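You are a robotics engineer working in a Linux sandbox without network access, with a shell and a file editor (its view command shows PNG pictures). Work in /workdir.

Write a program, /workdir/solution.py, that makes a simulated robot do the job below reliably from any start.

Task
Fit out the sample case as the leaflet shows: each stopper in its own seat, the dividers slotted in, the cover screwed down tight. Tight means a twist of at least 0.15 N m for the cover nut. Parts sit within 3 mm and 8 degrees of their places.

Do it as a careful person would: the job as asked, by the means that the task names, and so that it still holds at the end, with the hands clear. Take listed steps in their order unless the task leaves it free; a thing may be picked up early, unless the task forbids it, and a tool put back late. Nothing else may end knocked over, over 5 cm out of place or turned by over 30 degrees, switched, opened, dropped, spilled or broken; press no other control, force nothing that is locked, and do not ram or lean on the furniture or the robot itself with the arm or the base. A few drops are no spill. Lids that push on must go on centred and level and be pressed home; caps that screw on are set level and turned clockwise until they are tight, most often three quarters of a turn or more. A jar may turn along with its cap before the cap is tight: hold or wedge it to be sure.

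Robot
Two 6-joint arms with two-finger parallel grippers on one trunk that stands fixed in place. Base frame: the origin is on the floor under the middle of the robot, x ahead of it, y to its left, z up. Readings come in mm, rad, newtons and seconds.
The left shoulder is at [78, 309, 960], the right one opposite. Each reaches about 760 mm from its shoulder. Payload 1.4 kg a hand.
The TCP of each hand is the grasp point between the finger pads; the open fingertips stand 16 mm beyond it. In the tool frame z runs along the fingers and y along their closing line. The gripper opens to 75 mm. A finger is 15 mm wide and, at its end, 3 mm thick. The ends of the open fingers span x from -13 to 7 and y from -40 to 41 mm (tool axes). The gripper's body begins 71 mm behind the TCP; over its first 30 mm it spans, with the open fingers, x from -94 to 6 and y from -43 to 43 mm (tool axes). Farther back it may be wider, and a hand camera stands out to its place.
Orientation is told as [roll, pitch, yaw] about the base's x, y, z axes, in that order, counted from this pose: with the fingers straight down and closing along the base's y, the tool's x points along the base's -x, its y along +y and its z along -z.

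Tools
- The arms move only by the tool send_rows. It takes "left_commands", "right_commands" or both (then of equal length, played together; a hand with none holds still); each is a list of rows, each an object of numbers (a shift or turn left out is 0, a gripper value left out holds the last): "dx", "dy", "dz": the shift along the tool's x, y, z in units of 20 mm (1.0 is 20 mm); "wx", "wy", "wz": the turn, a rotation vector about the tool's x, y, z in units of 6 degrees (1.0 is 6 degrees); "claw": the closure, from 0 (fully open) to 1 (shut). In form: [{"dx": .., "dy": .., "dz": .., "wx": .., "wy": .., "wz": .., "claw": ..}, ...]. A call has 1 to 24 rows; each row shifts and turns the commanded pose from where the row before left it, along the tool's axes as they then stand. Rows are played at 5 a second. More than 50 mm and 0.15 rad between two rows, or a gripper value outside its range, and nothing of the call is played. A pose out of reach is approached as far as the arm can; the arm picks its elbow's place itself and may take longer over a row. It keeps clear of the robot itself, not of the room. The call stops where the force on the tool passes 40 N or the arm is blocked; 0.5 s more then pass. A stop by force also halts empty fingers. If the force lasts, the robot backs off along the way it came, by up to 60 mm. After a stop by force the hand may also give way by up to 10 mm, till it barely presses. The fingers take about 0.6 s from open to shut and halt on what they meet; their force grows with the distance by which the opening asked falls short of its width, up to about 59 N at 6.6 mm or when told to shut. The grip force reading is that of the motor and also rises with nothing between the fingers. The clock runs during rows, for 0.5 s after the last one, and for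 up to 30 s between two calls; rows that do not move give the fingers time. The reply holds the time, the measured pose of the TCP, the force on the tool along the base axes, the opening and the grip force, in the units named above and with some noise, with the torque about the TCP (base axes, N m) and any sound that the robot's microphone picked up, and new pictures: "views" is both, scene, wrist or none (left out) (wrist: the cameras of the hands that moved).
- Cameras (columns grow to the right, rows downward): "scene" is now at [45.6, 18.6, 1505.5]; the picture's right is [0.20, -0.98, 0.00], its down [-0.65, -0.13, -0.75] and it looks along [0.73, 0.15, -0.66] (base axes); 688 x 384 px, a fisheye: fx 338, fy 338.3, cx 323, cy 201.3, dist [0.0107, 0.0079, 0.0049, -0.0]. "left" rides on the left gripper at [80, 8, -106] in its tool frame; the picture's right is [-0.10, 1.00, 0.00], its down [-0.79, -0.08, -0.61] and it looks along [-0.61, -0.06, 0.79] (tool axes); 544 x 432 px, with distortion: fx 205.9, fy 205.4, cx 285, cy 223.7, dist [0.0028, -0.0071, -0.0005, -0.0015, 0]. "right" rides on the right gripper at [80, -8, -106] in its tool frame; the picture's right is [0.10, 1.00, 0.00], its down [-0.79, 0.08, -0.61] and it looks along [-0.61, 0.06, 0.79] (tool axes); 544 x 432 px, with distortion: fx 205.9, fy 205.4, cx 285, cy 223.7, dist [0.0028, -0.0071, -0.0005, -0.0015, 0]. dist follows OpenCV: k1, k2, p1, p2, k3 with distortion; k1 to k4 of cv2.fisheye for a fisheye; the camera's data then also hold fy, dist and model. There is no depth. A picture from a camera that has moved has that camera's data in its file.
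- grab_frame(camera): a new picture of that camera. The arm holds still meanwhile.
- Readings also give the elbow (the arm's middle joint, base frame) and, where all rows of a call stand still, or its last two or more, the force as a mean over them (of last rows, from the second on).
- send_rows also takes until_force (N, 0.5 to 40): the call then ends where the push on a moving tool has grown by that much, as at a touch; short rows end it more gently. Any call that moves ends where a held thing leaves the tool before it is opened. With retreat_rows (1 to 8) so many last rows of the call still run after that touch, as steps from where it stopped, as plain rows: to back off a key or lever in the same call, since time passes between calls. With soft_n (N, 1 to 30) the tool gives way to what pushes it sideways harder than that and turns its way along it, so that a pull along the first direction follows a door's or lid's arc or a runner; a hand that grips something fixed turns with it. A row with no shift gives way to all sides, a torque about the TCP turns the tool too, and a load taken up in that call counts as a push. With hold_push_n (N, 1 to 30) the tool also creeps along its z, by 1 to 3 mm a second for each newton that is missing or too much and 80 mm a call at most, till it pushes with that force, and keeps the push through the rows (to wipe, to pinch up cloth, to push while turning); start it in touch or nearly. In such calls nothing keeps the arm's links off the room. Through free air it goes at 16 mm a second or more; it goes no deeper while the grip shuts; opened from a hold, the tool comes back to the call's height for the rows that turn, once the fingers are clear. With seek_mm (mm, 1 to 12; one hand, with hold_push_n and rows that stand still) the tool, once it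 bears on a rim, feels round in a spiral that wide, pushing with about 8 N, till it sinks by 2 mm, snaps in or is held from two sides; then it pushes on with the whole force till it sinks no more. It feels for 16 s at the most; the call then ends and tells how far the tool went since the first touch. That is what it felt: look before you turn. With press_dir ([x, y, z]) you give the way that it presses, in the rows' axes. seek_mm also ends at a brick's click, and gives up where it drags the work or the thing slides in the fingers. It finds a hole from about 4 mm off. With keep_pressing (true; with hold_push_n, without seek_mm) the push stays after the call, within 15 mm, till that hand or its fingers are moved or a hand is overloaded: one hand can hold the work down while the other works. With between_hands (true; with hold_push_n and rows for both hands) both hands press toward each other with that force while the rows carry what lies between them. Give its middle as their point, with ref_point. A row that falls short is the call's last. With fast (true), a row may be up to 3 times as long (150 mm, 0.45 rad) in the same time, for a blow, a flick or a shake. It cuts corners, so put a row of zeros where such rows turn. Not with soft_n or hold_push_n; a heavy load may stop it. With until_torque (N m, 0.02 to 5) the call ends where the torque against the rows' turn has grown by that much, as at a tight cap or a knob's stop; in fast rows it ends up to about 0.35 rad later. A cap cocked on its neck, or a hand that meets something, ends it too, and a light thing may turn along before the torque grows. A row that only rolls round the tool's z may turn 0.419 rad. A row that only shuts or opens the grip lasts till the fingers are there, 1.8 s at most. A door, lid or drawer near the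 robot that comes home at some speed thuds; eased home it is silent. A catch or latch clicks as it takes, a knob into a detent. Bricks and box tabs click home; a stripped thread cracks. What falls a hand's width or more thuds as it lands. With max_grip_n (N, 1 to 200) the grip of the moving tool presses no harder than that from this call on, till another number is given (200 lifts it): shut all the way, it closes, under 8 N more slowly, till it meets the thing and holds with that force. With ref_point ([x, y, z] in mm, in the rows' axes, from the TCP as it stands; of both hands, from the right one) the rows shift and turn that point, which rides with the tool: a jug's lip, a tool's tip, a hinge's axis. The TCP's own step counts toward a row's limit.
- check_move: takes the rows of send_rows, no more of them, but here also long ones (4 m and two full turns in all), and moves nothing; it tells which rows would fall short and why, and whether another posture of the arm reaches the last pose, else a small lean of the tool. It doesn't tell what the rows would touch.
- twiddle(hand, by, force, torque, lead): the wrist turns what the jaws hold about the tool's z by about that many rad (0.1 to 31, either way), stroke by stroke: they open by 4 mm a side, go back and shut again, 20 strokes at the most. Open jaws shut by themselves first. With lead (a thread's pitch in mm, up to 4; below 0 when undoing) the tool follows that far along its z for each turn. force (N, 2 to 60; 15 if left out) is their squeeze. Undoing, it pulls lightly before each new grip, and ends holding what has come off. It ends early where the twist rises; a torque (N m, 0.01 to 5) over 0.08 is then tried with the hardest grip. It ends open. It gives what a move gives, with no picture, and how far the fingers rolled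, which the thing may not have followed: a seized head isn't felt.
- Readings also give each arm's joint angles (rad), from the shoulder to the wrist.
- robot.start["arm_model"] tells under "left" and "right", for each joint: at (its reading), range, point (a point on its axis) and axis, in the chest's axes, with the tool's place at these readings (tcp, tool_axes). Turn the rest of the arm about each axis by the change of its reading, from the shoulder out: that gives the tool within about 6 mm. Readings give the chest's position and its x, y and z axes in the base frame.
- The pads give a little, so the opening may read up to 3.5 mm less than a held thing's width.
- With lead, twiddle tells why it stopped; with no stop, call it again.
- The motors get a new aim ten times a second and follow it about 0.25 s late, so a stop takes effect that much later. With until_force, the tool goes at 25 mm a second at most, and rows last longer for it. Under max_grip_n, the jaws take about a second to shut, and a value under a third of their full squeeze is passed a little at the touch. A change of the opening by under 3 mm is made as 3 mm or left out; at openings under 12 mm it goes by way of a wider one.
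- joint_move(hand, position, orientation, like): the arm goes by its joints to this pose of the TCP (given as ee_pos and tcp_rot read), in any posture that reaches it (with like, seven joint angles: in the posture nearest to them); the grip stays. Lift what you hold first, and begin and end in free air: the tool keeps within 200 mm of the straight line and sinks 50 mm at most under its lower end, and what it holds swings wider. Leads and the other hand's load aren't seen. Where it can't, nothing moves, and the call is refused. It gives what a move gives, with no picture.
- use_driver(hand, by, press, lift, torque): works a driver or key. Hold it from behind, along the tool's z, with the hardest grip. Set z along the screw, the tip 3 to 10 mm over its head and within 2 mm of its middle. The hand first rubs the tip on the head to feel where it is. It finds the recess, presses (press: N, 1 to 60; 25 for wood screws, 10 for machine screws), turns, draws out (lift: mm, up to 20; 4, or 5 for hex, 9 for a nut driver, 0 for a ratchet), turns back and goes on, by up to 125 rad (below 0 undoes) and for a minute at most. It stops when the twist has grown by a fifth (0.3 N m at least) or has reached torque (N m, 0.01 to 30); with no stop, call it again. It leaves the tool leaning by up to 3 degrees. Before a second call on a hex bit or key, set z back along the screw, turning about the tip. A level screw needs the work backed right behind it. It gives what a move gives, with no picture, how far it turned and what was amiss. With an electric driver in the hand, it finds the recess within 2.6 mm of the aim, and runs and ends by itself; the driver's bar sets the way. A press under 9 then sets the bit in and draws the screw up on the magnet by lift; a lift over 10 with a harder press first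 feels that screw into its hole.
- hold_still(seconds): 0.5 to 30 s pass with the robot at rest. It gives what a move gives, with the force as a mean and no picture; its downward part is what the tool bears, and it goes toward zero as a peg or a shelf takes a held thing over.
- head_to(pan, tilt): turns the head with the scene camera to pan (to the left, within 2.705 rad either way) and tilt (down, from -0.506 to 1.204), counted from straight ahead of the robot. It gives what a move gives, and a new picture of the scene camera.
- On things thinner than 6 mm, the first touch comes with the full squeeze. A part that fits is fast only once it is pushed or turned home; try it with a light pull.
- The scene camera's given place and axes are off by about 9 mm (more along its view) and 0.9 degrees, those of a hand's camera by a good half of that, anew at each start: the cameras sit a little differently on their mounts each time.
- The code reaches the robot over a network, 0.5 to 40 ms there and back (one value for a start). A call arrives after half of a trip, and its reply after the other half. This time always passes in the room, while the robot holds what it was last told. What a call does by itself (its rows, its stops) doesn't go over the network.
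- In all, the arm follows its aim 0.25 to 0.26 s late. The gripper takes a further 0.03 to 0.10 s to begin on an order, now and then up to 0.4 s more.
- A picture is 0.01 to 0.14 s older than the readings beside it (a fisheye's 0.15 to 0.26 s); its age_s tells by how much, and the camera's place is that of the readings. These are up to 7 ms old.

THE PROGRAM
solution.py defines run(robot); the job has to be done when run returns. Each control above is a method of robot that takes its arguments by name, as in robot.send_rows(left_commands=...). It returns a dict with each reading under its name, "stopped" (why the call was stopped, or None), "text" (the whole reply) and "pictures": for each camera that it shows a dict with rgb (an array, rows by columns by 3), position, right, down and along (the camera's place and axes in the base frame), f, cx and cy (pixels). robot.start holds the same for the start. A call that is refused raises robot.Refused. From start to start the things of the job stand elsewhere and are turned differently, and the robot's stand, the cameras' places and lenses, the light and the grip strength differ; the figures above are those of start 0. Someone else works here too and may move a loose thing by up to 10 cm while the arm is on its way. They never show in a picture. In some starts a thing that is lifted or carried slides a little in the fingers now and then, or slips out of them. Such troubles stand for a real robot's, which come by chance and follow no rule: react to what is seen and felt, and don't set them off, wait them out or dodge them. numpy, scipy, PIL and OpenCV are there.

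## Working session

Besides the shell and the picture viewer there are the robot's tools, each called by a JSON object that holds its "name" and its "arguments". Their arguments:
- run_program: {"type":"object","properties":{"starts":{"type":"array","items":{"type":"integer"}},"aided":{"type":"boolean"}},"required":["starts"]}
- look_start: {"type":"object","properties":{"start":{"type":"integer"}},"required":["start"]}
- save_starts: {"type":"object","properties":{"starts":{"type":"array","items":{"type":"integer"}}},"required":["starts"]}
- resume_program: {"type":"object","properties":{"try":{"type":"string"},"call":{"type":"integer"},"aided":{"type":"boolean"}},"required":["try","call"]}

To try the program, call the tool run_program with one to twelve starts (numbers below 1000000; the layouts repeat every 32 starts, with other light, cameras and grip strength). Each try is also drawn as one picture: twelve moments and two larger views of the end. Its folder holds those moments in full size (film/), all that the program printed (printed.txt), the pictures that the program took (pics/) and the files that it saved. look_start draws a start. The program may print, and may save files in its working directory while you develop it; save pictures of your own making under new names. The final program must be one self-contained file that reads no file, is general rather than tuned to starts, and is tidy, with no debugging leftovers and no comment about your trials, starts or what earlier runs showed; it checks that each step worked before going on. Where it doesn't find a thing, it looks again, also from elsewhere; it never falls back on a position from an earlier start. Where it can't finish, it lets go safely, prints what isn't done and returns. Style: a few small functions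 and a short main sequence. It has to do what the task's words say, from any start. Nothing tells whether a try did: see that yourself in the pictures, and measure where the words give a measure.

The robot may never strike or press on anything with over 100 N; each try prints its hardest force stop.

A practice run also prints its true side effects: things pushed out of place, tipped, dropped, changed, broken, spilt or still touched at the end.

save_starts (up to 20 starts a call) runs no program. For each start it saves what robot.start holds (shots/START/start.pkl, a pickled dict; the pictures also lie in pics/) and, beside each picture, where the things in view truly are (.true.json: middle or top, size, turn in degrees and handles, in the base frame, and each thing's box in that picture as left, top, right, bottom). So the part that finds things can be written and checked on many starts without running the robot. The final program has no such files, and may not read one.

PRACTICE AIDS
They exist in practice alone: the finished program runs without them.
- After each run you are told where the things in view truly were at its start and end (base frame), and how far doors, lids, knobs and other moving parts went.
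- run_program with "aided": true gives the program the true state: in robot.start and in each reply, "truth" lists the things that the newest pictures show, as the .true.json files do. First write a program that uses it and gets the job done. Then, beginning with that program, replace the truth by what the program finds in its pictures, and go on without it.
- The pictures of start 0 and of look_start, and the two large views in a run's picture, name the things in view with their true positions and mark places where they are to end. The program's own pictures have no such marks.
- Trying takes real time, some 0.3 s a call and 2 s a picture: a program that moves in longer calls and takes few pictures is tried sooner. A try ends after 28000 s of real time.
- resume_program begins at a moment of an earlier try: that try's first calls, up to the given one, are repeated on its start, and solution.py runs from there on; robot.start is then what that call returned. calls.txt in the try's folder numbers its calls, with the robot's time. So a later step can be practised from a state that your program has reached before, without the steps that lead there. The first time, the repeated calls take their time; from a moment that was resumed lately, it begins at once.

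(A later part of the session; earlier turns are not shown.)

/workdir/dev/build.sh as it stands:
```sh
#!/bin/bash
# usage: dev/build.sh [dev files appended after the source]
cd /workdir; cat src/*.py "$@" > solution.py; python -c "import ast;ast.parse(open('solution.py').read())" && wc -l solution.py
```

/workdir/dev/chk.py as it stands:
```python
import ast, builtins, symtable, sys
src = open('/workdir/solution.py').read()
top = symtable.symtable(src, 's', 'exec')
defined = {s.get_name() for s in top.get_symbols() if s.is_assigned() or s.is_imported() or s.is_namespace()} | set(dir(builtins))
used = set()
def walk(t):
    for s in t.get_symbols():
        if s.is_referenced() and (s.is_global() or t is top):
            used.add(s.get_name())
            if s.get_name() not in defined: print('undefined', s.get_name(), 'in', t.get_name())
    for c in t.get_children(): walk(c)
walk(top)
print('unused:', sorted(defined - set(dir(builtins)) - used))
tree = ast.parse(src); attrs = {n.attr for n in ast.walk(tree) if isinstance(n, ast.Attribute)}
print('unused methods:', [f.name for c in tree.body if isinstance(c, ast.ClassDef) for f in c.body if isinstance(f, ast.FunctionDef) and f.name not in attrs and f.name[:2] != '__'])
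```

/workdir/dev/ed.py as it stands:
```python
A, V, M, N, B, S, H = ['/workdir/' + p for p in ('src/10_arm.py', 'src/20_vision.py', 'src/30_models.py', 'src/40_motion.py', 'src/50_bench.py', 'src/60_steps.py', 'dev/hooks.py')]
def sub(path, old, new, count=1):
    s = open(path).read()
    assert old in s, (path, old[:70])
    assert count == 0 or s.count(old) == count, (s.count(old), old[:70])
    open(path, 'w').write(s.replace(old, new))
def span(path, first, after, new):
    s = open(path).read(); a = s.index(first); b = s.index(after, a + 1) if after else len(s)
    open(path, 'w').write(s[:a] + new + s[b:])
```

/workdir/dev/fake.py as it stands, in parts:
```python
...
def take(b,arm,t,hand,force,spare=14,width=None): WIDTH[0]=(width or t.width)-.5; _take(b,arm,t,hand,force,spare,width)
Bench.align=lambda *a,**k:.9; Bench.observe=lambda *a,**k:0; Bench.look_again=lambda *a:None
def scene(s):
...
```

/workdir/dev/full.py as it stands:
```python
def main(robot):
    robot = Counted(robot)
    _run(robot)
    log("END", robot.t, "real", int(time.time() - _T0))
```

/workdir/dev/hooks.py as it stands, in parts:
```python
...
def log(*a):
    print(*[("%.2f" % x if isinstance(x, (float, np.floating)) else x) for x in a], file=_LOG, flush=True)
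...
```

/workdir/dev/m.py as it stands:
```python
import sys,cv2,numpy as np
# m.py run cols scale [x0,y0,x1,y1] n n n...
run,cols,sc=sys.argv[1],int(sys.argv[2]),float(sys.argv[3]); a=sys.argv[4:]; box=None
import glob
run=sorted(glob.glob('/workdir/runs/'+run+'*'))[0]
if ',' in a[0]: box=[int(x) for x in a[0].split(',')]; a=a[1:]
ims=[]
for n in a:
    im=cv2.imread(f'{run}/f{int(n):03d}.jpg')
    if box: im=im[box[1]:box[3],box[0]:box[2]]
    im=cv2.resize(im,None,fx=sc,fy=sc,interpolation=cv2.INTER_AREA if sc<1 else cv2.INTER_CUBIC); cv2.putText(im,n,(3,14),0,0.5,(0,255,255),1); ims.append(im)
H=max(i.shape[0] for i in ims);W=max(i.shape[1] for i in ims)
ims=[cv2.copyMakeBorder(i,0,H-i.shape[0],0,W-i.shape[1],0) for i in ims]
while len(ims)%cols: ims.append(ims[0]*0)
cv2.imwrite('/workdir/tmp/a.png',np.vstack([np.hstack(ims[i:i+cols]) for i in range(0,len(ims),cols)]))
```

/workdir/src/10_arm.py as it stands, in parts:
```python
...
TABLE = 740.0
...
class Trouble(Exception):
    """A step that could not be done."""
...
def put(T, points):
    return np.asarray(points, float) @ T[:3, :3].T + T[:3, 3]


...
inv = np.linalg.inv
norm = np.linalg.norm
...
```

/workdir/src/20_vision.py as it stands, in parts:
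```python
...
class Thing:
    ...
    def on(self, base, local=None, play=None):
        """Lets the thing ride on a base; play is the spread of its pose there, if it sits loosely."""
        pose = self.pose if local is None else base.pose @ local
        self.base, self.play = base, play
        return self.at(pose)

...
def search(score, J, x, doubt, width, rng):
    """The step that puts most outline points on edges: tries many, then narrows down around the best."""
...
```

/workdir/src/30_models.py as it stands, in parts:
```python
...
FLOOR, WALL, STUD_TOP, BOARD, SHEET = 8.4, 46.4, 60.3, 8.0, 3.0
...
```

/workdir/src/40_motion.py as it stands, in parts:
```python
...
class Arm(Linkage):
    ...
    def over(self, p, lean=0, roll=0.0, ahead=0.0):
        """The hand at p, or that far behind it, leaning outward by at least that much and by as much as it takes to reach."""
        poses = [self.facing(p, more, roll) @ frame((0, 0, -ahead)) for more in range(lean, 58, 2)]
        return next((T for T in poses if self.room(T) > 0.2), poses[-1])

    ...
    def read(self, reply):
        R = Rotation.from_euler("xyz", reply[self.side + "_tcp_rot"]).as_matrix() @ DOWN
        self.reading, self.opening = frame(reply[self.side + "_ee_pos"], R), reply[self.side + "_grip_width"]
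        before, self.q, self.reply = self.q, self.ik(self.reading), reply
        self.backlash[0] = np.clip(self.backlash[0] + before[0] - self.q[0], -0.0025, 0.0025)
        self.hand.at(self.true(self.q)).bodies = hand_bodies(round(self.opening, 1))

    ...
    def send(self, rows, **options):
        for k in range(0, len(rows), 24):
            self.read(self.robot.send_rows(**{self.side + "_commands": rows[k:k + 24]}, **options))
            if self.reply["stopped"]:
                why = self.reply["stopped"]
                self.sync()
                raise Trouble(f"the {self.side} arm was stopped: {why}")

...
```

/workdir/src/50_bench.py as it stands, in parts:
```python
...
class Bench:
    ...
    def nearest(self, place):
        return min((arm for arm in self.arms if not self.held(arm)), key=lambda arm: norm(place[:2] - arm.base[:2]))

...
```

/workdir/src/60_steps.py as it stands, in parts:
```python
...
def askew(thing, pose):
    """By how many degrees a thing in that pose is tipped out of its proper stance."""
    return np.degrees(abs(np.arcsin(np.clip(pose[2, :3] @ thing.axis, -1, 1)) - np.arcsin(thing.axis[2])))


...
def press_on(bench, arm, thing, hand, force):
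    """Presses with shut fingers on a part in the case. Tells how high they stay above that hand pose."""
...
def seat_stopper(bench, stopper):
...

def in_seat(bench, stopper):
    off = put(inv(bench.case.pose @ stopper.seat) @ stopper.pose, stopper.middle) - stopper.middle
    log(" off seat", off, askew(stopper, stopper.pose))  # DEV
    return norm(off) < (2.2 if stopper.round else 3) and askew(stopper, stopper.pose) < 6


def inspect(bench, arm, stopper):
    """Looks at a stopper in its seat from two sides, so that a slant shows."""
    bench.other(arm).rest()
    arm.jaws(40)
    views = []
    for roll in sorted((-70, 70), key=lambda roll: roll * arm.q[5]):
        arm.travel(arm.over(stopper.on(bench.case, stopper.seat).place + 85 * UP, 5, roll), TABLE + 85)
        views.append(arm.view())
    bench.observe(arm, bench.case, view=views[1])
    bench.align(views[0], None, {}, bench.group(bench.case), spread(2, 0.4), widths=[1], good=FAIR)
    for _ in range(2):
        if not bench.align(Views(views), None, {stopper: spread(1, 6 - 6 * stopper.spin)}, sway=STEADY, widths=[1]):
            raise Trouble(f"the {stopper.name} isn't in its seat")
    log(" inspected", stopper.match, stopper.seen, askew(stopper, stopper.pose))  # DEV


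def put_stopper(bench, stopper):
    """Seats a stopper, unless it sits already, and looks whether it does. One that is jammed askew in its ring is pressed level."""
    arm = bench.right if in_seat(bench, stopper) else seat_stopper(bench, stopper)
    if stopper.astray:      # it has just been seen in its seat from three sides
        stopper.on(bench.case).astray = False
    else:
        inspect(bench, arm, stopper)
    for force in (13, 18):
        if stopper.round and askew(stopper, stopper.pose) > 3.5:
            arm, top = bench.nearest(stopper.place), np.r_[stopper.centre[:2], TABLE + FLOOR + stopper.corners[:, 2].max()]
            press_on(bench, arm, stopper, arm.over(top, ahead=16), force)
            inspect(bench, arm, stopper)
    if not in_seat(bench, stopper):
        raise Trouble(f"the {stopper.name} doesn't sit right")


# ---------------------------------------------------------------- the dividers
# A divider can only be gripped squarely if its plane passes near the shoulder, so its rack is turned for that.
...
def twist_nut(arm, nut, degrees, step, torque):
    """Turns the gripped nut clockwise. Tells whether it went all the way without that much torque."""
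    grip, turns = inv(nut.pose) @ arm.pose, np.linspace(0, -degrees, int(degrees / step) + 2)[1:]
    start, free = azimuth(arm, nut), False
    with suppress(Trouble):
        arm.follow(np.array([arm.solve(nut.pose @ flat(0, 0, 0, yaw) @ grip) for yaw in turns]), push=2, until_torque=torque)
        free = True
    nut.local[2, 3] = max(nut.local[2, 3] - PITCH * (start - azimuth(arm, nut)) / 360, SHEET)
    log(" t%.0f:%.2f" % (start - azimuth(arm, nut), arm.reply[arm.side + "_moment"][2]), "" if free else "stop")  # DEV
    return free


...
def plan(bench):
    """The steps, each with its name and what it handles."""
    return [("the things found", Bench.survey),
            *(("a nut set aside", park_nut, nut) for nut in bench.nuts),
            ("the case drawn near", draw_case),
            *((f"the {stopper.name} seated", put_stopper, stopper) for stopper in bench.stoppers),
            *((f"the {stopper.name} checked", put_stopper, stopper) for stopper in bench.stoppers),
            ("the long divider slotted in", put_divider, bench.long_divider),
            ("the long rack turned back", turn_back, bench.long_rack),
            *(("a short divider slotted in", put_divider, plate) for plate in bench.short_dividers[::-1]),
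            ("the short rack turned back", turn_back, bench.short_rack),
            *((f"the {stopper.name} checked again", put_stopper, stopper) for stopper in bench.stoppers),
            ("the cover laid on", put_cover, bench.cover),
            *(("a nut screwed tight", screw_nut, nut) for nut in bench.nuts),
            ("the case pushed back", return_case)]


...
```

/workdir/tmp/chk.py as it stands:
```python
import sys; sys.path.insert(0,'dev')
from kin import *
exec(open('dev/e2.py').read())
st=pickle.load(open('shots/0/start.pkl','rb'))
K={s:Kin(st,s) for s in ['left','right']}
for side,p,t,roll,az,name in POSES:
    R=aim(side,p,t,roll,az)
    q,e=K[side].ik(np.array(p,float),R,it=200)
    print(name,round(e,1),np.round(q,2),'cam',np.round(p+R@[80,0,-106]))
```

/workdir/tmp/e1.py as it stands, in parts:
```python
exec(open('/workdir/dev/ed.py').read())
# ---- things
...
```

```bash
cd /workdir && cat > tmp/t13.py <<'E'
import re,glob,sys,numpy as np
R=[]
for f in sorted(glob.glob('/workdir/runs/052*/log.txt')+glob.glob('/workdir/runs/049*/log.txt')+glob.glob('/workdir/runs/04[34]*/log.txt')):
    out=[]
    for part in [p for p in open(f).read().split('STEP ')[1:] if p.startswith('put_stopper')][:5]:
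        s=re.findall(r'seated \[(.*?)\]',part); o=re.findall(r'off seat \[(.*?)\]',part)
        if not s or 'TROUBLE' in part: continue
        s=np.array(s[-1].split(),float); o=np.array(o[-1].split(),float); R.append(np.r_[s,o])
        out.append('%s%d %.1f,%.1f,%.1f>%.1f,%.1f'%(part[12],part.count('entered'),*s,*o[:2]))
    print(f[14:-8],'; '.join(out))
R=np.array(R); print(R.mean(0).round(2),R.std(0).round(2),np.corrcoef(R.T)[[0,1],[3,4]]); print(np.sort(np.linalg.norm(R[:,3:],axis=1)).round(1)[-15:],len(R))
E
python tmp/t13.py; python dev/m.py 052_start4 2 1.5 380,380,680,700 330 328
```

```text
043_start39 l1 -1.5,-1.4,-0.3>-1.0,0.8; n1 0.3,1.1,2.9>0.3,-0.8; f1 -1.5,-1.6,-0.3>-0.9,-1.7; d1 0.8,0.2,2.9>0.3,0.5; s1 -0.6,2.0,0.3>-0.2,-0.5
043_start51 l1 0.3,0.9,2.7>-0.2,0.7; n1 -0.6,-0.6,3.1>-0.6,-0.2; f1 -0.0,0.0,1.6>-0.3,-1.4; d1 -0.5,-0.1,1.9>0.0,-0.2; s1 -0.8,-0.2,1.7>-0.9,0.1
043_start58 l1 -0.6,-2.2,1.3>-0.3,-1.7; n1 -0.5,-0.9,2.6>0.1,-0.9; f1 -1.0,-2.4,0.4>-0.6,-2.7; d1 -0.8,-0.7,1.4>-0.7,-0.3; s1 0.2,-0.4,1.1>-0.1,0.0
043_start59 l1 -1.6,4.2,3.2>-0.2,2.0; n1 0.8,1.6,1.8>0.4,0.9; f1 -1.1,1.5,1.3>0.2,1.2; d1 -0.3,-0.6,0.9>-1.1,-0.1; s1 0.6,0.4,2.7>-0.1,0.2
044_start11 l1 -0.1,-0.1,1.7>0.7,0.5; n1 -1.1,-0.7,1.6>0.4,0.1; f1 -0.8,-0.1,0.1>0.5,-0.8; d1 -0.7,-0.2,2.1>-1.1,-0.2; s1 0.3,0.1,2.2>-0.2,-0.2
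044_start13 l1 -1.0,-1.0,3.5>-0.1,0.4; n1 -1.2,2.4,1.8>0.8,-0.9; f1 -1.4,-1.4,1.1>-0.6,-0.7; d1 -0.8,-1.5,2.4>-0.8,-0.5; s1 0.2,0.1,1.4>0.0,-0.2
044_start39 l1 -0.8,-1.8,1.2>-0.3,-1.3; n1 0.2,2.2,1.7>-0.1,1.2; f1 -1.2,-1.0,0.5>-0.9,-1.7; d1 0.6,-0.7,2.8>0.3,-0.1; s1 0.7,2.4,1.6>0.2,-0.1
044_start59 l1 -1.4,-2.0,-0.1>-0.7,-1.5; n1 0.3,-1.0,0.9>0.4,0.3; f1 -0.8,-1.5,0.2>-1.0,-1.3; d1 -0.3,0.6,1.5>-0.8,0.3; s1 -0.8,-0.9,1.2>-1.0,-0.8
049_start27 l1 -0.2,-1.4,0.9>-0.1,-0.8; n1 -0.6,-1.3,0.6>-0.9,-1.4; f1 0.4,-1.9,0.8>0.5,-2.2; d1 -0.9,0.0,1.0>-0.9,-0.3; s1 1.0,0.6,2.0>0.3,0.7
049_start28 l1 -0.1,-0.3,1.1>0.8,1.0; n1 -1.7,-1.1,1.0>-1.0,-1.8; f1 -1.5,1.1,-0.9>-0.3,-0.0; d1 0.1,0.7,1.9>0.1,0.8; s1 0.3,0.6,1.5>0.3,1.1
049_start29 l2 -0.5,0.9,1.8>0.1,1.9; n1 -0.8,-0.5,2.1>-0.9,-1.0; f1 0.5,1.8,0.9>0.4,0.8; d1 0.6,0.0,0.1>0.3,0.7; s1 1.0,1.3,1.7>0.3,1.2
049_start57 l1 -0.2,0.1,2.7>0.7,0.5; n1 -1.0,-2.1,0.7>-0.7,-1.7; f2 -0.8,0.1,0.2>-0.9,0.2; d1 -0.4,-0.6,1.6>-0.5,-0.1; s1 0.4,0.9,1.9>0.3,0.4
052_start39 l1 -1.1,-2.1,1.7>-0.1,-2.1; n1 -1.1,-1.7,0.7>-0.1,-1.4; f1 -1.3,-0.2,-0.2>0.0,-0.8; d1 -0.9,-0.3,2.4>-0.3,-0.9; s1 0.6,0.5,3.4>0.6,-0.6
052_start4 l2 -1.0,-0.1,0.8>-0.3,-0.0; n1 -1.9,0.2,1.8>-0.7,-0.1; f1 -1.1,3.7,0.3>0.8,2.8; d1 -0.8,1.5,2.2>0.1,1.4; s1 -0.1,0.5,1.5>0.5,-0.1
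052_start57 l1 -1.2,-1.3,1.6>-0.1,-1.6; n1 -0.4,-0.9,1.1>-0.2,-0.8; f1 -1.4,-0.7,0.1>-0.1,-0.8; d1 0.1,1.6,2.4>0.6,1.3; s1 -1.4,0.2,3.0>-0.8,-0.4
052_start8 l1 -0.6,-1.5,2.4>-0.2,-1.7; n1 -0.1,0.7,1.5>0.6,-0.1; f1 0.0,0.3,0.5>0.8,0.1; d1 -1.2,-0.5,3.4>-0.7,-0.1; s1 -0.9,0.1,1.9>-0.5,-0.5
[-0.48 -0.07  1.48 -0.15 -0.23  0.03] [0.72 1.3  0.97 0.54 1.04 0.16] [0.52878533 0.74604325]
[1.6 1.7 1.7 1.7 1.7 1.8 1.9 1.9 1.9 2.1 2.1 2.1 2.3 2.7 2.9] 80
```

```bash
cd /workdir && python - <<'E'
exec(open('dev/ed.py').read())
span(S,"def in_seat(bench, stopper):","def inspect(",'''def off_seat(bench, stopper):
    return put(inv(bench.case.pose @ stopper.seat), stopper.centre) - stopper.middle


def in_seat(bench, stopper, within):
    log(" off seat", off_seat(bench, stopper), askew(stopper, stopper.pose))  # DEV
    return norm(off_seat(bench, stopper)) < within and askew(stopper, stopper.pose) < 5.5


''')
span(S,"def put_stopper(bench, stopper):","# ---------------------------------------------------------------- the dividers",'''def put_stopper(bench, stopper, within=2.1):
    """Seats a stopper, unless it sits already, and looks whether it does. One that jams in its ring is pressed home."""
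    arm = bench.right if in_seat(bench, stopper, within) else seat_stopper(bench, stopper)
    if stopper.astray:      # it has just been seen in its seat from three sides
        stopper.on(bench.case).astray = False
    else:
        inspect(bench, arm, stopper)
    for force in (14, 20, 23):
        if stopper.round and (askew(stopper, stopper.pose) > 3.5 or off_seat(bench, stopper)[2] > 1.3):
            arm, top = bench.nearest(stopper.place), np.r_[stopper.centre[:2], TABLE + FLOOR + stopper.corners[:, 2].max()]
            press_on(bench, arm, stopper, arm.over(top, ahead=16), force)
            inspect(bench, arm, stopper)
    if not in_seat(bench, stopper, within):
        raise Trouble(f"the {stopper.name} doesn't sit right")


def check_stopper(bench, stopper):
    put_stopper(bench, stopper, 2.9)


''')
sub(S,'''checked", put_stopper,''','''checked", check_stopper,''')
sub(S,'''checked again", put_stopper,''','''checked again", check_stopper,''')
sub(S,'''"" if free else "stop")  # DEV''','''"" if free else "stop")  # DEV''')
sub(N,'''                why = self.reply["stopped"]
''','''                why = self.reply["stopped"]
                log(" WHY", why[:110], self.reply[self.side + "_moment"][2])  # DEV
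''')
E
dev/build.sh dev/hooks.py dev/full.py; python dev/chk.py; sed -i "s/^Bench.align=lambda/inspect=lambda b,a,t:t.on(b.case,t.seat)\nBench.align=lambda/" dev/fake.py; export OMP_NUM_THREADS=1; timeout 200 python dev/fake.py 1 3 25
```

```text
2188 solution.py
unused: ['extra', 'load', 'os', 'renew', 'snap', 'spy', 'truth', 'tt']
unused methods: []
3 
25 
```

{"name": "run_program", "arguments": {"starts": [30,31,32,33,34,35,36,37]}}

```text
start 30: the program ran to its end; ended at 2840 s after 1895 calls; force stops 0; side effects: none; picture: runs/053_start30/film.png
truly, at the start (base frame, mm): sample case middle [582.0, 1.0, 770.0], turned -95.0 degrees; long wine cork middle [458.0, -391.0, 760.0], turned -84.0 degrees; natural wine cork middle [441.0, -239.0, 760.0], turned -84.0 degrees; fat sparkling cork middle [464.0, -442.0, 763.0], turned -84.0 degrees; dark granule cork middle [447.0, -290.0, 759.0], turned -84.0 degrees; short wine cork middle [452.0, -341.0, 759.0], turned -84.0 degrees; plastic-top stopper middle [524.0, -332.0, 764.0], turned -84.0 degrees; wood-top stopper middle [535.0, -434.0, 765.0], turned -84.0 degrees; jar bung middle [512.0, -231.0, 760.0], turned -84.0 degrees; metal-top stopper middle [518.0, -282.0, 764.0], turned -84.0 degrees; tapered flask cork middle [530.0, -383.0, 764.0], turned -84.0 degrees; long divider middle [709.0, 10.0, 766.0], turned -90.0 degrees; short divider middle [626.0, -283.0, 766.0], turned -75.0 degrees; short divider middle [661.0, -274.0, 766.0], turned -75.0 degrees; short divider middle [695.0, -265.0, 766.0], turned -75.0 degrees; short divider middle [730.0, -255.0, 766.0], turned -75.0 degrees
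truly, at the end (base frame, mm): sample case middle [561.0, 0.0, 770.0], turned -96.0 degrees; long wine cork middle [538.0, 125.0, 761.0], turned -96.0 degrees; natural wine cork middle [532.0, 63.0, 760.0], turned -96.0 degrees; fat sparkling cork middle [527.0, 4.0, 763.0], turned -96.0 degrees; dark granule cork middle [520.0, -56.0, 760.0], turned -96.0 degrees; short wine cork middle [515.0, -116.0, 759.0], turned -96.0 degrees; plastic-top stopper middle [609.0, 116.0, 764.0], turned -76.0 degrees; wood-top stopper middle [602.0, 56.0, 765.0], turned -58.0 degrees; metal-top stopper middle [590.0, -64.0, 764.0], turned -106.0 degrees; tapered flask cork middle [583.0, -123.0, 764.0], turned -87.0 degrees; long divider middle [561.0, 0.0, 766.0], turned -96.0 degrees; short divider middle [553.0, -90.0, 766.0], turned -6.0 degrees; short divider middle [559.0, -30.0, 766.0], turned -6.0 degrees; short divider middle [565.0, 30.0, 766.0], turned -6.0 degrees; short divider middle [570.0, 90.0, 766.0], turned -6.0 degrees; case cover middle [561.0, 0.0, 799.0], turned -96.0 degrees
Trouble: the nut isn't on its stud.
Trouble: the nut isn't on its stud.
Trouble: the nut isn't on its stud.
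Trouble: the nut isn't on its stud.
Trouble: the nut isn't on its stud.
Trouble: the nut isn't on its stud.
Trouble: the nut isn't on its stud.
Trouble: the nut isn't on its stud.
Trouble: the case isn't where it was.
Trouble: the case isn't where it was.
Trouble: the case isn't where it was.
Not done: a nut screwed tight

start 31: the program ran to its end; ended at 2946 s after 1924 calls; force stops 0; side effects: none; picture: runs/053_start31/film.png
truly, at the start (base frame, mm): sample case middle [573.0, -2.0, 770.0], turned -89.0 degrees; long wine cork middle [498.0, -366.0, 760.0], turned -88.0 degrees; natural wine cork middle [494.0, -213.0, 760.0], turned -88.0 degrees; fat sparkling cork middle [499.0, -416.0, 763.0], turned -88.0 degrees; dark granule cork middle [495.0, -264.0, 759.0], turned -88.0 degrees; short wine cork middle [497.0, -315.0, 759.0], turned -88.0 degrees; plastic-top stopper middle [569.0, -313.0, 764.0], turned -88.0 degrees; wood-top stopper middle [571.0, -415.0, 765.0], turned -88.0 degrees; jar bung middle [566.0, -211.0, 760.0], turned -88.0 degrees; metal-top stopper middle [567.0, -262.0, 764.0], turned -88.0 degrees; tapered flask cork middle [570.0, -364.0, 764.0], turned -88.0 degrees; long divider middle [702.0, -105.0, 766.0], turned -97.0 degrees; short divider middle [662.0, -363.0, 766.0], turned -81.0 degrees; short divider middle [697.0, -357.0, 766.0], turned -81.0 degrees; short divider middle [733.0, -352.0, 766.0], turned -81.0 degrees; short divider middle [768.0, -346.0, 766.0], turned -81.0 degrees
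truly, at the end (base frame, mm): sample case middle [553.0, -7.0, 770.0], turned -90.0 degrees; long wine cork middle [519.0, 112.0, 760.0], turned -89.0 degrees; natural wine cork middle [518.0, 52.0, 760.0], turned -90.0 degrees; fat sparkling cork middle [518.0, -9.0, 763.0], turned -90.0 degrees; dark granule cork middle [518.0, -68.0, 760.0], turned -90.0 degrees; short wine cork middle [517.0, -126.0, 759.0], turned -90.0 degrees; plastic-top stopper middle [590.0, 113.0, 765.0], turned -71.0 degrees; wood-top stopper middle [588.0, 53.0, 765.0], turned -92.0 degrees; metal-top stopper middle [588.0, -68.0, 764.0], turned -90.0 degrees; long divider middle [553.0, -7.0, 766.0], turned -90.0 degrees; short divider middle [553.0, -97.0, 766.0], turned 0.0 degrees; short divider middle [553.0, -37.0, 766.0], turned 0.0 degrees; short divider middle [554.0, 23.0, 766.0], turned 0.0 degrees; short divider middle [554.0, 83.0, 766.0], turned 0.0 degrees; case cover middle [552.0, -6.0, 799.0], turned -91.0 degrees; cover nut middle [610.0, 151.0, 796.0], turned -126.0 degrees
Trouble: the cover nut isn't where it was.
Trouble: the right arm was stopped: stopped in row 1 (right hand): the held thing left the tool; the commanded pose is now the measured one.
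Trouble: the right arm was stopped: stopped in row 6 (right hand): the held thing left the tool; the commanded pose is now the measured one.
The cover nut has fallen out of the fingers.
The case is fitted out and its cover is screwed down.

start 32: the program ran to its end; ended at 2747 s after 1764 calls; force stops 0; side effects: none; picture: runs/053_start32/film.png
truly, at the start (base frame, mm): sample case middle [582.0, 12.0, 770.0], turned -90.0 degrees; long wine cork middle [457.0, -399.0, 760.0], turned -95.0 degrees; natural wine cork middle [470.0, -246.0, 760.0], turned -95.0 degrees; fat sparkling cork middle [452.0, -450.0, 763.0], turned -95.0 degrees; dark granule cork middle [465.0, -297.0, 759.0], turned -95.0 degrees; short wine cork middle [461.0, -348.0, 759.0], turned -95.0 degrees; plastic-top stopper middle [533.0, -354.0, 764.0], turned -95.0 degrees; wood-top stopper middle [524.0, -456.0, 765.0], turned -95.0 degrees; jar bung middle [542.0, -253.0, 760.0], turned -95.0 degrees; metal-top stopper middle [537.0, -303.0, 764.0], turned -95.0 degrees; tapered flask cork middle [528.0, -405.0, 764.0], turned -95.0 degrees; long divider middle [705.0, -27.0, 766.0], turned -88.0 degrees; short divider middle [642.0, -307.0, 766.0], turned -118.0 degrees; short divider middle [673.0, -324.0, 766.0], turned -118.0 degrees; short divider middle [705.0, -341.0, 766.0], turned -118.0 degrees; short divider middle [737.0, -358.0, 766.0], turned -118.0 degrees
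truly, at the end (base frame, mm): sample case middle [559.0, 7.0, 770.0], turned -91.0 degrees; long wine cork middle [526.0, 128.0, 761.0], turned -91.0 degrees; natural wine cork middle [525.0, 69.0, 760.0], turned -91.0 degrees; fat sparkling cork middle [524.0, 6.0, 763.0], turned -90.0 degrees; dark granule cork middle [524.0, -51.0, 760.0], turned -91.0 degrees; short wine cork middle [522.0, -112.0, 759.0], turned -91.0 degrees; plastic-top stopper middle [596.0, 126.0, 765.0], turned -51.0 degrees; wood-top stopper middle [596.0, 66.0, 766.0], turned -80.0 degrees; metal-top stopper middle [594.0, -54.0, 766.0], turned -101.0 degrees; long divider middle [560.0, 6.0, 766.0], turned -91.0 degrees; short divider middle [558.0, -83.0, 766.0], turned 179.0 degrees; short divider middle [559.0, -23.0, 766.0], turned 179.0 degrees; short divider middle [560.0, 37.0, 766.0], turned 179.0 degrees; short divider middle [561.0, 97.0, 766.0], turned 179.0 degrees; case cover middle [559.0, 7.0, 799.0], turned -91.0 degrees; cover nut middle [617.0, 164.0, 796.0], turned -128.0 degrees
Trouble: the cover nut isn't where it was.
Trouble: the case isn't where it was.
The case is fitted out and its cover is screwed down.

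start 33: the program ran to its end; ended at 2755 s after 1770 calls; force stops 0; side effects: none; picture: runs/053_start33/film.png
truly, at the start (base frame, mm): sample case middle [584.0, -11.0, 770.0], turned -97.0 degrees; long wine cork middle [466.0, -424.0, 760.0], turned -80.0 degrees; natural wine cork middle [440.0, -273.0, 760.0], turned -80.0 degrees; fat sparkling cork middle [475.0, -474.0, 763.0], turned -80.0 degrees; dark granule cork middle [448.0, -324.0, 759.0], turned -80.0 degrees; short wine cork middle [457.0, -374.0, 759.0], turned -80.0 degrees; plastic-top stopper middle [528.0, -361.0, 764.0], turned -80.0 degrees; wood-top stopper middle [546.0, -462.0, 765.0], turned -80.0 degrees; jar bung middle [510.0, -261.0, 760.0], turned -80.0 degrees; metal-top stopper middle [519.0, -311.0, 764.0], turned -80.0 degrees; tapered flask cork middle [537.0, -412.0, 764.0], turned -80.0 degrees; long divider middle [739.0, 5.0, 766.0], turned -88.0 degrees; short divider middle [653.0, -319.0, 766.0], turned -66.0 degrees; short divider middle [686.0, -305.0, 766.0], turned -66.0 degrees; short divider middle [719.0, -290.0, 766.0], turned -66.0 degrees; short divider middle [751.0, -275.0, 766.0], turned -66.0 degrees
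truly, at the end (base frame, mm): sample case middle [565.0, -14.0, 770.0], turned -98.0 degrees; long wine cork middle [546.0, 109.0, 761.0], turned -98.0 degrees; natural wine cork middle [538.0, 49.0, 760.0], turned -98.0 degrees; fat sparkling cork middle [530.0, -10.0, 763.0], turned -98.0 degrees; dark granule cork middle [523.0, -69.0, 760.0], turned -98.0 degrees; short wine cork middle [514.0, -127.0, 759.0], turned -98.0 degrees; plastic-top stopper middle [617.0, 99.0, 764.0], turned -58.0 degrees; wood-top stopper middle [609.0, 40.0, 766.0], turned -78.0 degrees; metal-top stopper middle [592.0, -79.0, 766.0], turned -88.0 degrees; tapered flask cork middle [583.0, -138.0, 766.0], turned -88.0 degrees; long divider middle [565.0, -14.0, 766.0], turned -98.0 degrees; short divider middle [553.0, -103.0, 766.0], turned -8.0 degrees; short divider middle [561.0, -44.0, 766.0], turned -8.0 degrees; short divider middle [570.0, 16.0, 766.0], turned -8.0 degrees; short divider middle [578.0, 75.0, 766.0], turned -8.0 degrees; case cover middle [565.0, -15.0, 799.0], turned -98.0 degrees
Trouble: the left arm was stopped: stopped in row 6 (left hand): the held thing left the tool; the commanded pose is now the measured one.
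The cover nut has fallen out of the fingers.
Trouble: the right arm was stopped: stopped in row 7 (right hand): the held thing left the tool; the commanded pose is now the measured one.
The short divider has fallen out of the fingers.
Trouble: the case isn't where it was.
The case is fitted out and its cover is screwed down.

start 34: the program ran to its end; ended at 2941 s after 1929 calls; force stops 0; side effects: none; picture: runs/053_start34/film.png
truly, at the start (base frame, mm): sample case middle [587.0, -11.0, 770.0], turned -84.0 degrees; long wine cork middle [487.0, -426.0, 760.0], turned -93.0 degrees; natural wine cork middle [496.0, -273.0, 760.0], turned -93.0 degrees; fat sparkling cork middle [485.0, -477.0, 763.0], turned -93.0 degrees; dark granule cork middle [493.0, -324.0, 759.0], turned -93.0 degrees; short wine cork middle [490.0, -375.0, 759.0], turned -93.0 degrees; plastic-top stopper middle [562.0, -379.0, 764.0], turned -93.0 degrees; wood-top stopper middle [556.0, -481.0, 765.0], turned -93.0 degrees; jar bung middle [568.0, -277.0, 760.0], turned -93.0 degrees; metal-top stopper middle [565.0, -328.0, 764.0], turned -93.0 degrees; tapered flask cork middle [559.0, -430.0, 764.0], turned -93.0 degrees; long divider middle [730.0, -31.0, 766.0], turned -79.0 degrees; short divider middle [651.0, -339.0, 766.0], turned -83.0 degrees; short divider middle [686.0, -335.0, 766.0], turned -83.0 degrees; short divider middle [722.0, -331.0, 766.0], turned -83.0 degrees; short divider middle [758.0, -326.0, 766.0], turned -83.0 degrees
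truly, at the end (base frame, mm): sample case middle [567.0, -10.0, 770.0], turned -85.0 degrees; long wine cork middle [521.0, 105.0, 761.0], turned -85.0 degrees; natural wine cork middle [526.0, 48.0, 760.0], turned -85.0 degrees; fat sparkling cork middle [532.0, -15.0, 763.0], turned -85.0 degrees; dark granule cork middle [536.0, -71.0, 760.0], turned -85.0 degrees; short wine cork middle [541.0, -131.0, 759.0], turned -85.0 degrees; wood-top stopper middle [597.0, 53.0, 765.0], turned -85.0 degrees; metal-top stopper middle [606.0, -68.0, 765.0], turned -95.0 degrees; tapered flask cork middle [611.0, -126.0, 765.0], turned -176.0 degrees; long divider middle [566.0, -10.0, 766.0], turned -85.0 degrees; short divider middle [574.0, -100.0, 766.0], turned 5.0 degrees; short divider middle [569.0, -40.0, 766.0], turned 5.0 degrees; short divider middle [564.0, 20.0, 766.0], turned 5.0 degrees; short divider middle [559.0, 80.0, 766.0], turned 5.0 degrees; case cover middle [566.0, -9.0, 799.0], turned -85.0 degrees; cover nut middle [635.0, -163.0, 796.0], turned -60.0 degrees
Trouble: the cover nut isn't where it was.
Trouble: the short divider isn't where it was.
Trouble: the left arm was stopped: stopped in row 6 (left hand): the held thing left the tool; the commanded pose is now the measured one.
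The cover nut has fallen out of the fingers.
The case is fitted out and its cover is screwed down.

start 35: the program ran to its end; ended at 2791 s after 1799 calls; force stops 0; side effects: none; picture: runs/053_start35/film.png
truly, at the start (base frame, mm): sample case middle [594.0, 18.0, 770.0], turned -89.0 degrees; long wine cork middle [464.0, -385.0, 760.0], turned -99.0 degrees; natural wine cork middle [489.0, -234.0, 760.0], turned -99.0 degrees; fat sparkling cork middle [456.0, -436.0, 763.0], turned -99.0 degrees; dark granule cork middle [481.0, -285.0, 759.0], turned -99.0 degrees; short wine cork middle [472.0, -335.0, 759.0], turned -99.0 degrees; plastic-top stopper middle [543.0, -347.0, 764.0], turned -99.0 degrees; wood-top stopper middle [527.0, -447.0, 765.0], turned -99.0 degrees; jar bung middle [560.0, -246.0, 760.0], turned -99.0 degrees; metal-top stopper middle [552.0, -296.0, 764.0], turned -99.0 degrees; tapered flask cork middle [535.0, -397.0, 764.0], turned -99.0 degrees; long divider middle [746.0, -13.0, 766.0], turned -84.0 degrees; short divider middle [659.0, -354.0, 766.0], turned -56.0 degrees; short divider middle [689.0, -333.0, 766.0], turned -56.0 degrees; short divider middle [719.0, -313.0, 766.0], turned -56.0 degrees; short divider middle [748.0, -293.0, 766.0], turned -56.0 degrees
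truly, at the end (base frame, mm): sample case middle [573.0, 11.0, 770.0], turned -90.0 degrees; long wine cork middle [537.0, 132.0, 761.0], turned -90.0 degrees; natural wine cork middle [538.0, 72.0, 760.0], turned -90.0 degrees; fat sparkling cork middle [538.0, 9.0, 763.0], turned -90.0 degrees; dark granule cork middle [539.0, -48.0, 760.0], turned -90.0 degrees; short wine cork middle [539.0, -108.0, 759.0], turned -90.0 degrees; wood-top stopper middle [609.0, 71.0, 765.0], turned -79.0 degrees; metal-top stopper middle [608.0, -49.0, 765.0], turned -100.0 degrees; tapered flask cork middle [608.0, -108.0, 765.0], turned -100.0 degrees; long divider middle [574.0, 11.0, 766.0], turned -90.0 degrees; short divider middle [574.0, -79.0, 766.0], turned 0.0 degrees; short divider middle [574.0, -19.0, 766.0], turned 0.0 degrees; short divider middle [574.0, 41.0, 766.0], turned 0.0 degrees; short divider middle [573.0, 101.0, 766.0], turned 0.0 degrees; case cover middle [573.0, 11.0, 799.0], turned -90.0 degrees; cover nut middle [628.0, 169.0, 796.0], turned -61.0 degrees
The case is fitted out and its cover is screwed down.

start 36: the program ran to its end; ended at 2671 s after 1755 calls; force stops 0; side effects: none; picture: runs/053_start36/film.png
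truly, at the start (base frame, mm): sample case middle [562.0, 15.0, 770.0], turned -91.0 degrees; long wine cork middle [464.0, -377.0, 760.0], turned -79.0 degrees; natural wine cork middle [436.0, -227.0, 760.0], turned -79.0 degrees; fat sparkling cork middle [473.0, -428.0, 763.0], turned -79.0 degrees; dark granule cork middle [445.0, -277.0, 759.0], turned -79.0 degrees; short wine cork middle [454.0, -327.0, 759.0], turned -79.0 degrees; plastic-top stopper middle [525.0, -314.0, 764.0], turned -79.0 degrees; wood-top stopper middle [544.0, -414.0, 765.0], turned -79.0 degrees; jar bung middle [506.0, -214.0, 760.0], turned -79.0 degrees; metal-top stopper middle [516.0, -264.0, 764.0], turned -79.0 degrees; tapered flask cork middle [534.0, -364.0, 764.0], turned -79.0 degrees; long divider middle [753.0, -19.0, 766.0], turned -99.0 degrees; short divider middle [649.0, -330.0, 766.0], turned -75.0 degrees; short divider middle [684.0, -321.0, 766.0], turned -75.0 degrees; short divider middle [718.0, -312.0, 766.0], turned -75.0 degrees; short divider middle [753.0, -303.0, 766.0], turned -75.0 degrees
truly, at the end (base frame, mm): sample case middle [542.0, 13.0, 770.0], turned -93.0 degrees; long wine cork middle [512.0, 135.0, 761.0], turned -93.0 degrees; natural wine cork middle [509.0, 74.0, 760.0], turned -93.0 degrees; fat sparkling cork middle [506.0, 14.0, 763.0], turned -92.0 degrees; dark granule cork middle [505.0, -44.0, 760.0], turned -93.0 degrees; short wine cork middle [502.0, -104.0, 759.0], turned -93.0 degrees; plastic-top stopper middle [583.0, 132.0, 764.0], turned -63.0 degrees; wood-top stopper middle [580.0, 72.0, 765.0], turned -82.0 degrees; metal-top stopper middle [574.0, -48.0, 764.0], turned -93.0 degrees; long divider middle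 [542.0, 13.0, 766.0], turned -93.0 degrees; short divider middle [538.0, -76.0, 766.0], turned -3.0 degrees; short divider middle [541.0, -16.0, 766.0], turned -2.0 degrees; short divider middle [544.0, 44.0, 766.0], turned -3.0 degrees; short divider middle [546.0, 103.0, 766.0], turned -3.0 degrees; case cover middle [541.0, 14.0, 799.0], turned -92.0 degrees; cover nut middle [604.0, 169.0, 796.0], turned -86.0 degrees
The case is fitted out and its cover is screwed down.

start 37: the program ran to its end; ended at 2943 s after 1958 calls; force stops 0; side effects: none; picture: runs/053_start37/film.png
truly, at the start (base frame, mm): sample case middle [601.0, 17.0, 770.0], turned -88.0 degrees; long wine cork middle [480.0, -358.0, 760.0], turned -94.0 degrees; natural wine cork middle [491.0, -206.0, 760.0], turned -94.0 degrees; fat sparkling cork middle [476.0, -409.0, 763.0], turned -94.0 degrees; dark granule cork middle [487.0, -257.0, 759.0], turned -94.0 degrees; short wine cork middle [484.0, -308.0, 759.0], turned -94.0 degrees; plastic-top stopper middle [555.0, -313.0, 764.0], turned -94.0 degrees; wood-top stopper middle [548.0, -415.0, 765.0], turned -94.0 degrees; jar bung middle [563.0, -211.0, 760.0], turned -94.0 degrees; metal-top stopper middle [559.0, -262.0, 764.0], turned -94.0 degrees; tapered flask cork middle [552.0, -364.0, 764.0], turned -94.0 degrees; long divider middle [740.0, 25.0, 766.0], turned -98.0 degrees; short divider middle [670.0, -311.0, 766.0], turned -57.0 degrees; short divider middle [701.0, -291.0, 766.0], turned -57.0 degrees; short divider middle [731.0, -272.0, 766.0], turned -57.0 degrees; short divider middle [761.0, -252.0, 766.0], turned -57.0 degrees
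truly, at the end (base frame, mm): sample case middle [570.0, 12.0, 770.0], turned -90.0 degrees; long wine cork middle [535.0, 131.0, 761.0], turned -90.0 degrees; natural wine cork middle [535.0, 73.0, 760.0], turned -90.0 degrees; fat sparkling cork middle [534.0, 10.0, 763.0], turned -90.0 degrees; dark granule cork middle [536.0, -49.0, 760.0], turned -90.0 degrees; short wine cork middle [536.0, -106.0, 759.0], turned -90.0 degrees; plastic-top stopper middle [604.0, 132.0, 764.0], turned -80.0 degrees; wood-top stopper middle [605.0, 73.0, 765.0], turned -89.0 degrees; metal-top stopper middle [605.0, -48.0, 765.0], turned -99.0 degrees; tapered flask cork middle [605.0, -106.0, 765.0], turned -139.0 degrees; long divider middle [570.0, 12.0, 766.0], turned -90.0 degrees; short divider middle [570.0, -78.0, 766.0], turned 0.0 degrees; short divider middle [570.0, -18.0, 766.0], turned 0.0 degrees; short divider middle [570.0, 42.0, 766.0], turned 0.0 degrees; short divider middle [570.0, 102.0, 766.0], turned 0.0 degrees; case cover middle [571.0, 12.0, 799.0], turned -90.0 degrees
Trouble: the left arm was stopped: stopped in row 16 (left hand): the arm was blocked; the commanded pose is now the measured one.
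The case is fitted out and its cover is screwed down.
```

```bash
cd /workdir; python - <<'E'
import re
T=open('runs/053_start30/log.txt').read()
P=[p for p in T.split('STEP ')[1:] if p.startswith('screw_nut')]
for k,p in enumerate(P):
    if 'TROUBLE' in p:
        L=[re.sub(' +',' ',l) for l in p.split('\n') if not re.search(r'nudge|poise|^ *m \d|SAVED|trouble (left|right)|again|spot',l)]
        print(k,' |'.join(L).replace('fit ','').replace('cover nut','nut')[:2300])
E
grep -h WHY runs/053*/log.txt | sed -E 's/row [0-9]+ \((left|right) hand\)//; s/[-0-9.]+$//' | sed -E 's/[0-9.]+ N m/X/' | sort | uniq -c
```

```text
3 screw_nut nut 2540.70 call 1673 real 4359 |nut right 2540.70 | [672] nut 0.90 n=36 | [673] nut 0.94 n=40 | [674] nut 0.96 n=42 | shut [-0.9 -2.18 -2.25] | gripped 24.60 [-1.73 -3.99 -5.55] | [675] nut 0.55 n=28 | [676] nut 0.73 n=29 | [677] case 0.87 n=210 | [678] nut 0.75 n=26 | [679] case 0.83 n=207 | [680] nut 0.82 n=26 | [681] case 0.85 n=204 | entered -4.81 | seated [-2.62 0.46 -0.72] | t101:0.02  | [682] nut 0.24 n=36 | [683] nut 0.41 n=35 |TROUBLE the nut isn't on its stud 2582.60 | [684] trouble scene | [687] case 0.73 n=178 | [688] case 0.75 n=178 |nut right 2594.30 | [689] nut 0.41 n=33 | [690] nut 0.30 n=36 |TROUBLE the nut isn't on its stud 2604.60 | [691] trouble scene | [694] case 0.71 n=178 | [695] case 0.72 n=178 | [696] case 0.29 n=181 | [697] case 0.74 n=178 |nut right 2616.40 | [698] nut 0.34 n=34 | [699] nut 0.41 n=33 |TROUBLE the nut isn't on its stud 2627.20 | [700] trouble scene | [703] case 0.74 n=178 | [704] case 0.74 n=178 | [705] case 0.29 n=180 | [706] case 0.73 n=178 | [707] case 0.37 n=172 | [708] case 0.73 n=178 |nut right 2638.90 | [709] nut 0.34 n=34 | [710] nut 0.31 n=35 |TROUBLE the nut isn't on its stud 2650.00 | [711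] trouble scene | [714] case 0.71 n=178 | [715] case 0.70 n=178 | [716] case 0.28 n=180 | [717] case 0.72 n=178 | [718] case 0.32 n=174 | [719] case 0.71 n=178 |nut right 2661.30 | [720] nut 0.32 n=34 | [721] nut 0.25 n=33 |TROUBLE the nut isn't on its stud 2672.40 | [722] trouble scene | [725] case 0.72 n=178 | [726] case 0.73 n=178 | [727] case 0.31 n=180 | [728] case 0.72 n=178 | [729] case 0.31 n=175 | [730] case 0.72 n=178 |nut right 2683.80 | [731] nut 0.33 n=34 | [732] nut 0.31 n=33 |TROUBLE the nut isn't on its stud 2694.70 | [733] trouble scene | [736] case 0.73 n=178 | [737] case 0.74 n=178 |nut right 2706.20 | [738] nut 0.33 n=35 | [739] nut 0.31 n=38 |TROUBLE the nut isn't on its stud 2716.60 | [740] trouble scene | [743] case 0.70 n=178 | [744] case 0.70 n=178 | [745] case 0.31 n=180 | [746] case 0.73 n=178 | [747] case 0.35 n=172 | [748] case 0.71 n=178 |nut right 2728.00 | [749] nut 0.28 n=34 | [750] nut 0.36 n=36 |TROUBLE the nut isn't on its stud 2739.10 | [751] trouble scene |
      1  WHY stopped in : the arm was blocked; the commanded pose is now the measured one 
      5  WHY stopped in : the held thing left the tool; the commanded pose is now the measured one 
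      3  WHY stopped in : the torque grew by the amount asked; the commanded pose is now the measured on 
     29  WHY stopped in : the torque grew by the amount asked; the commanded pose is now the measured one 
```

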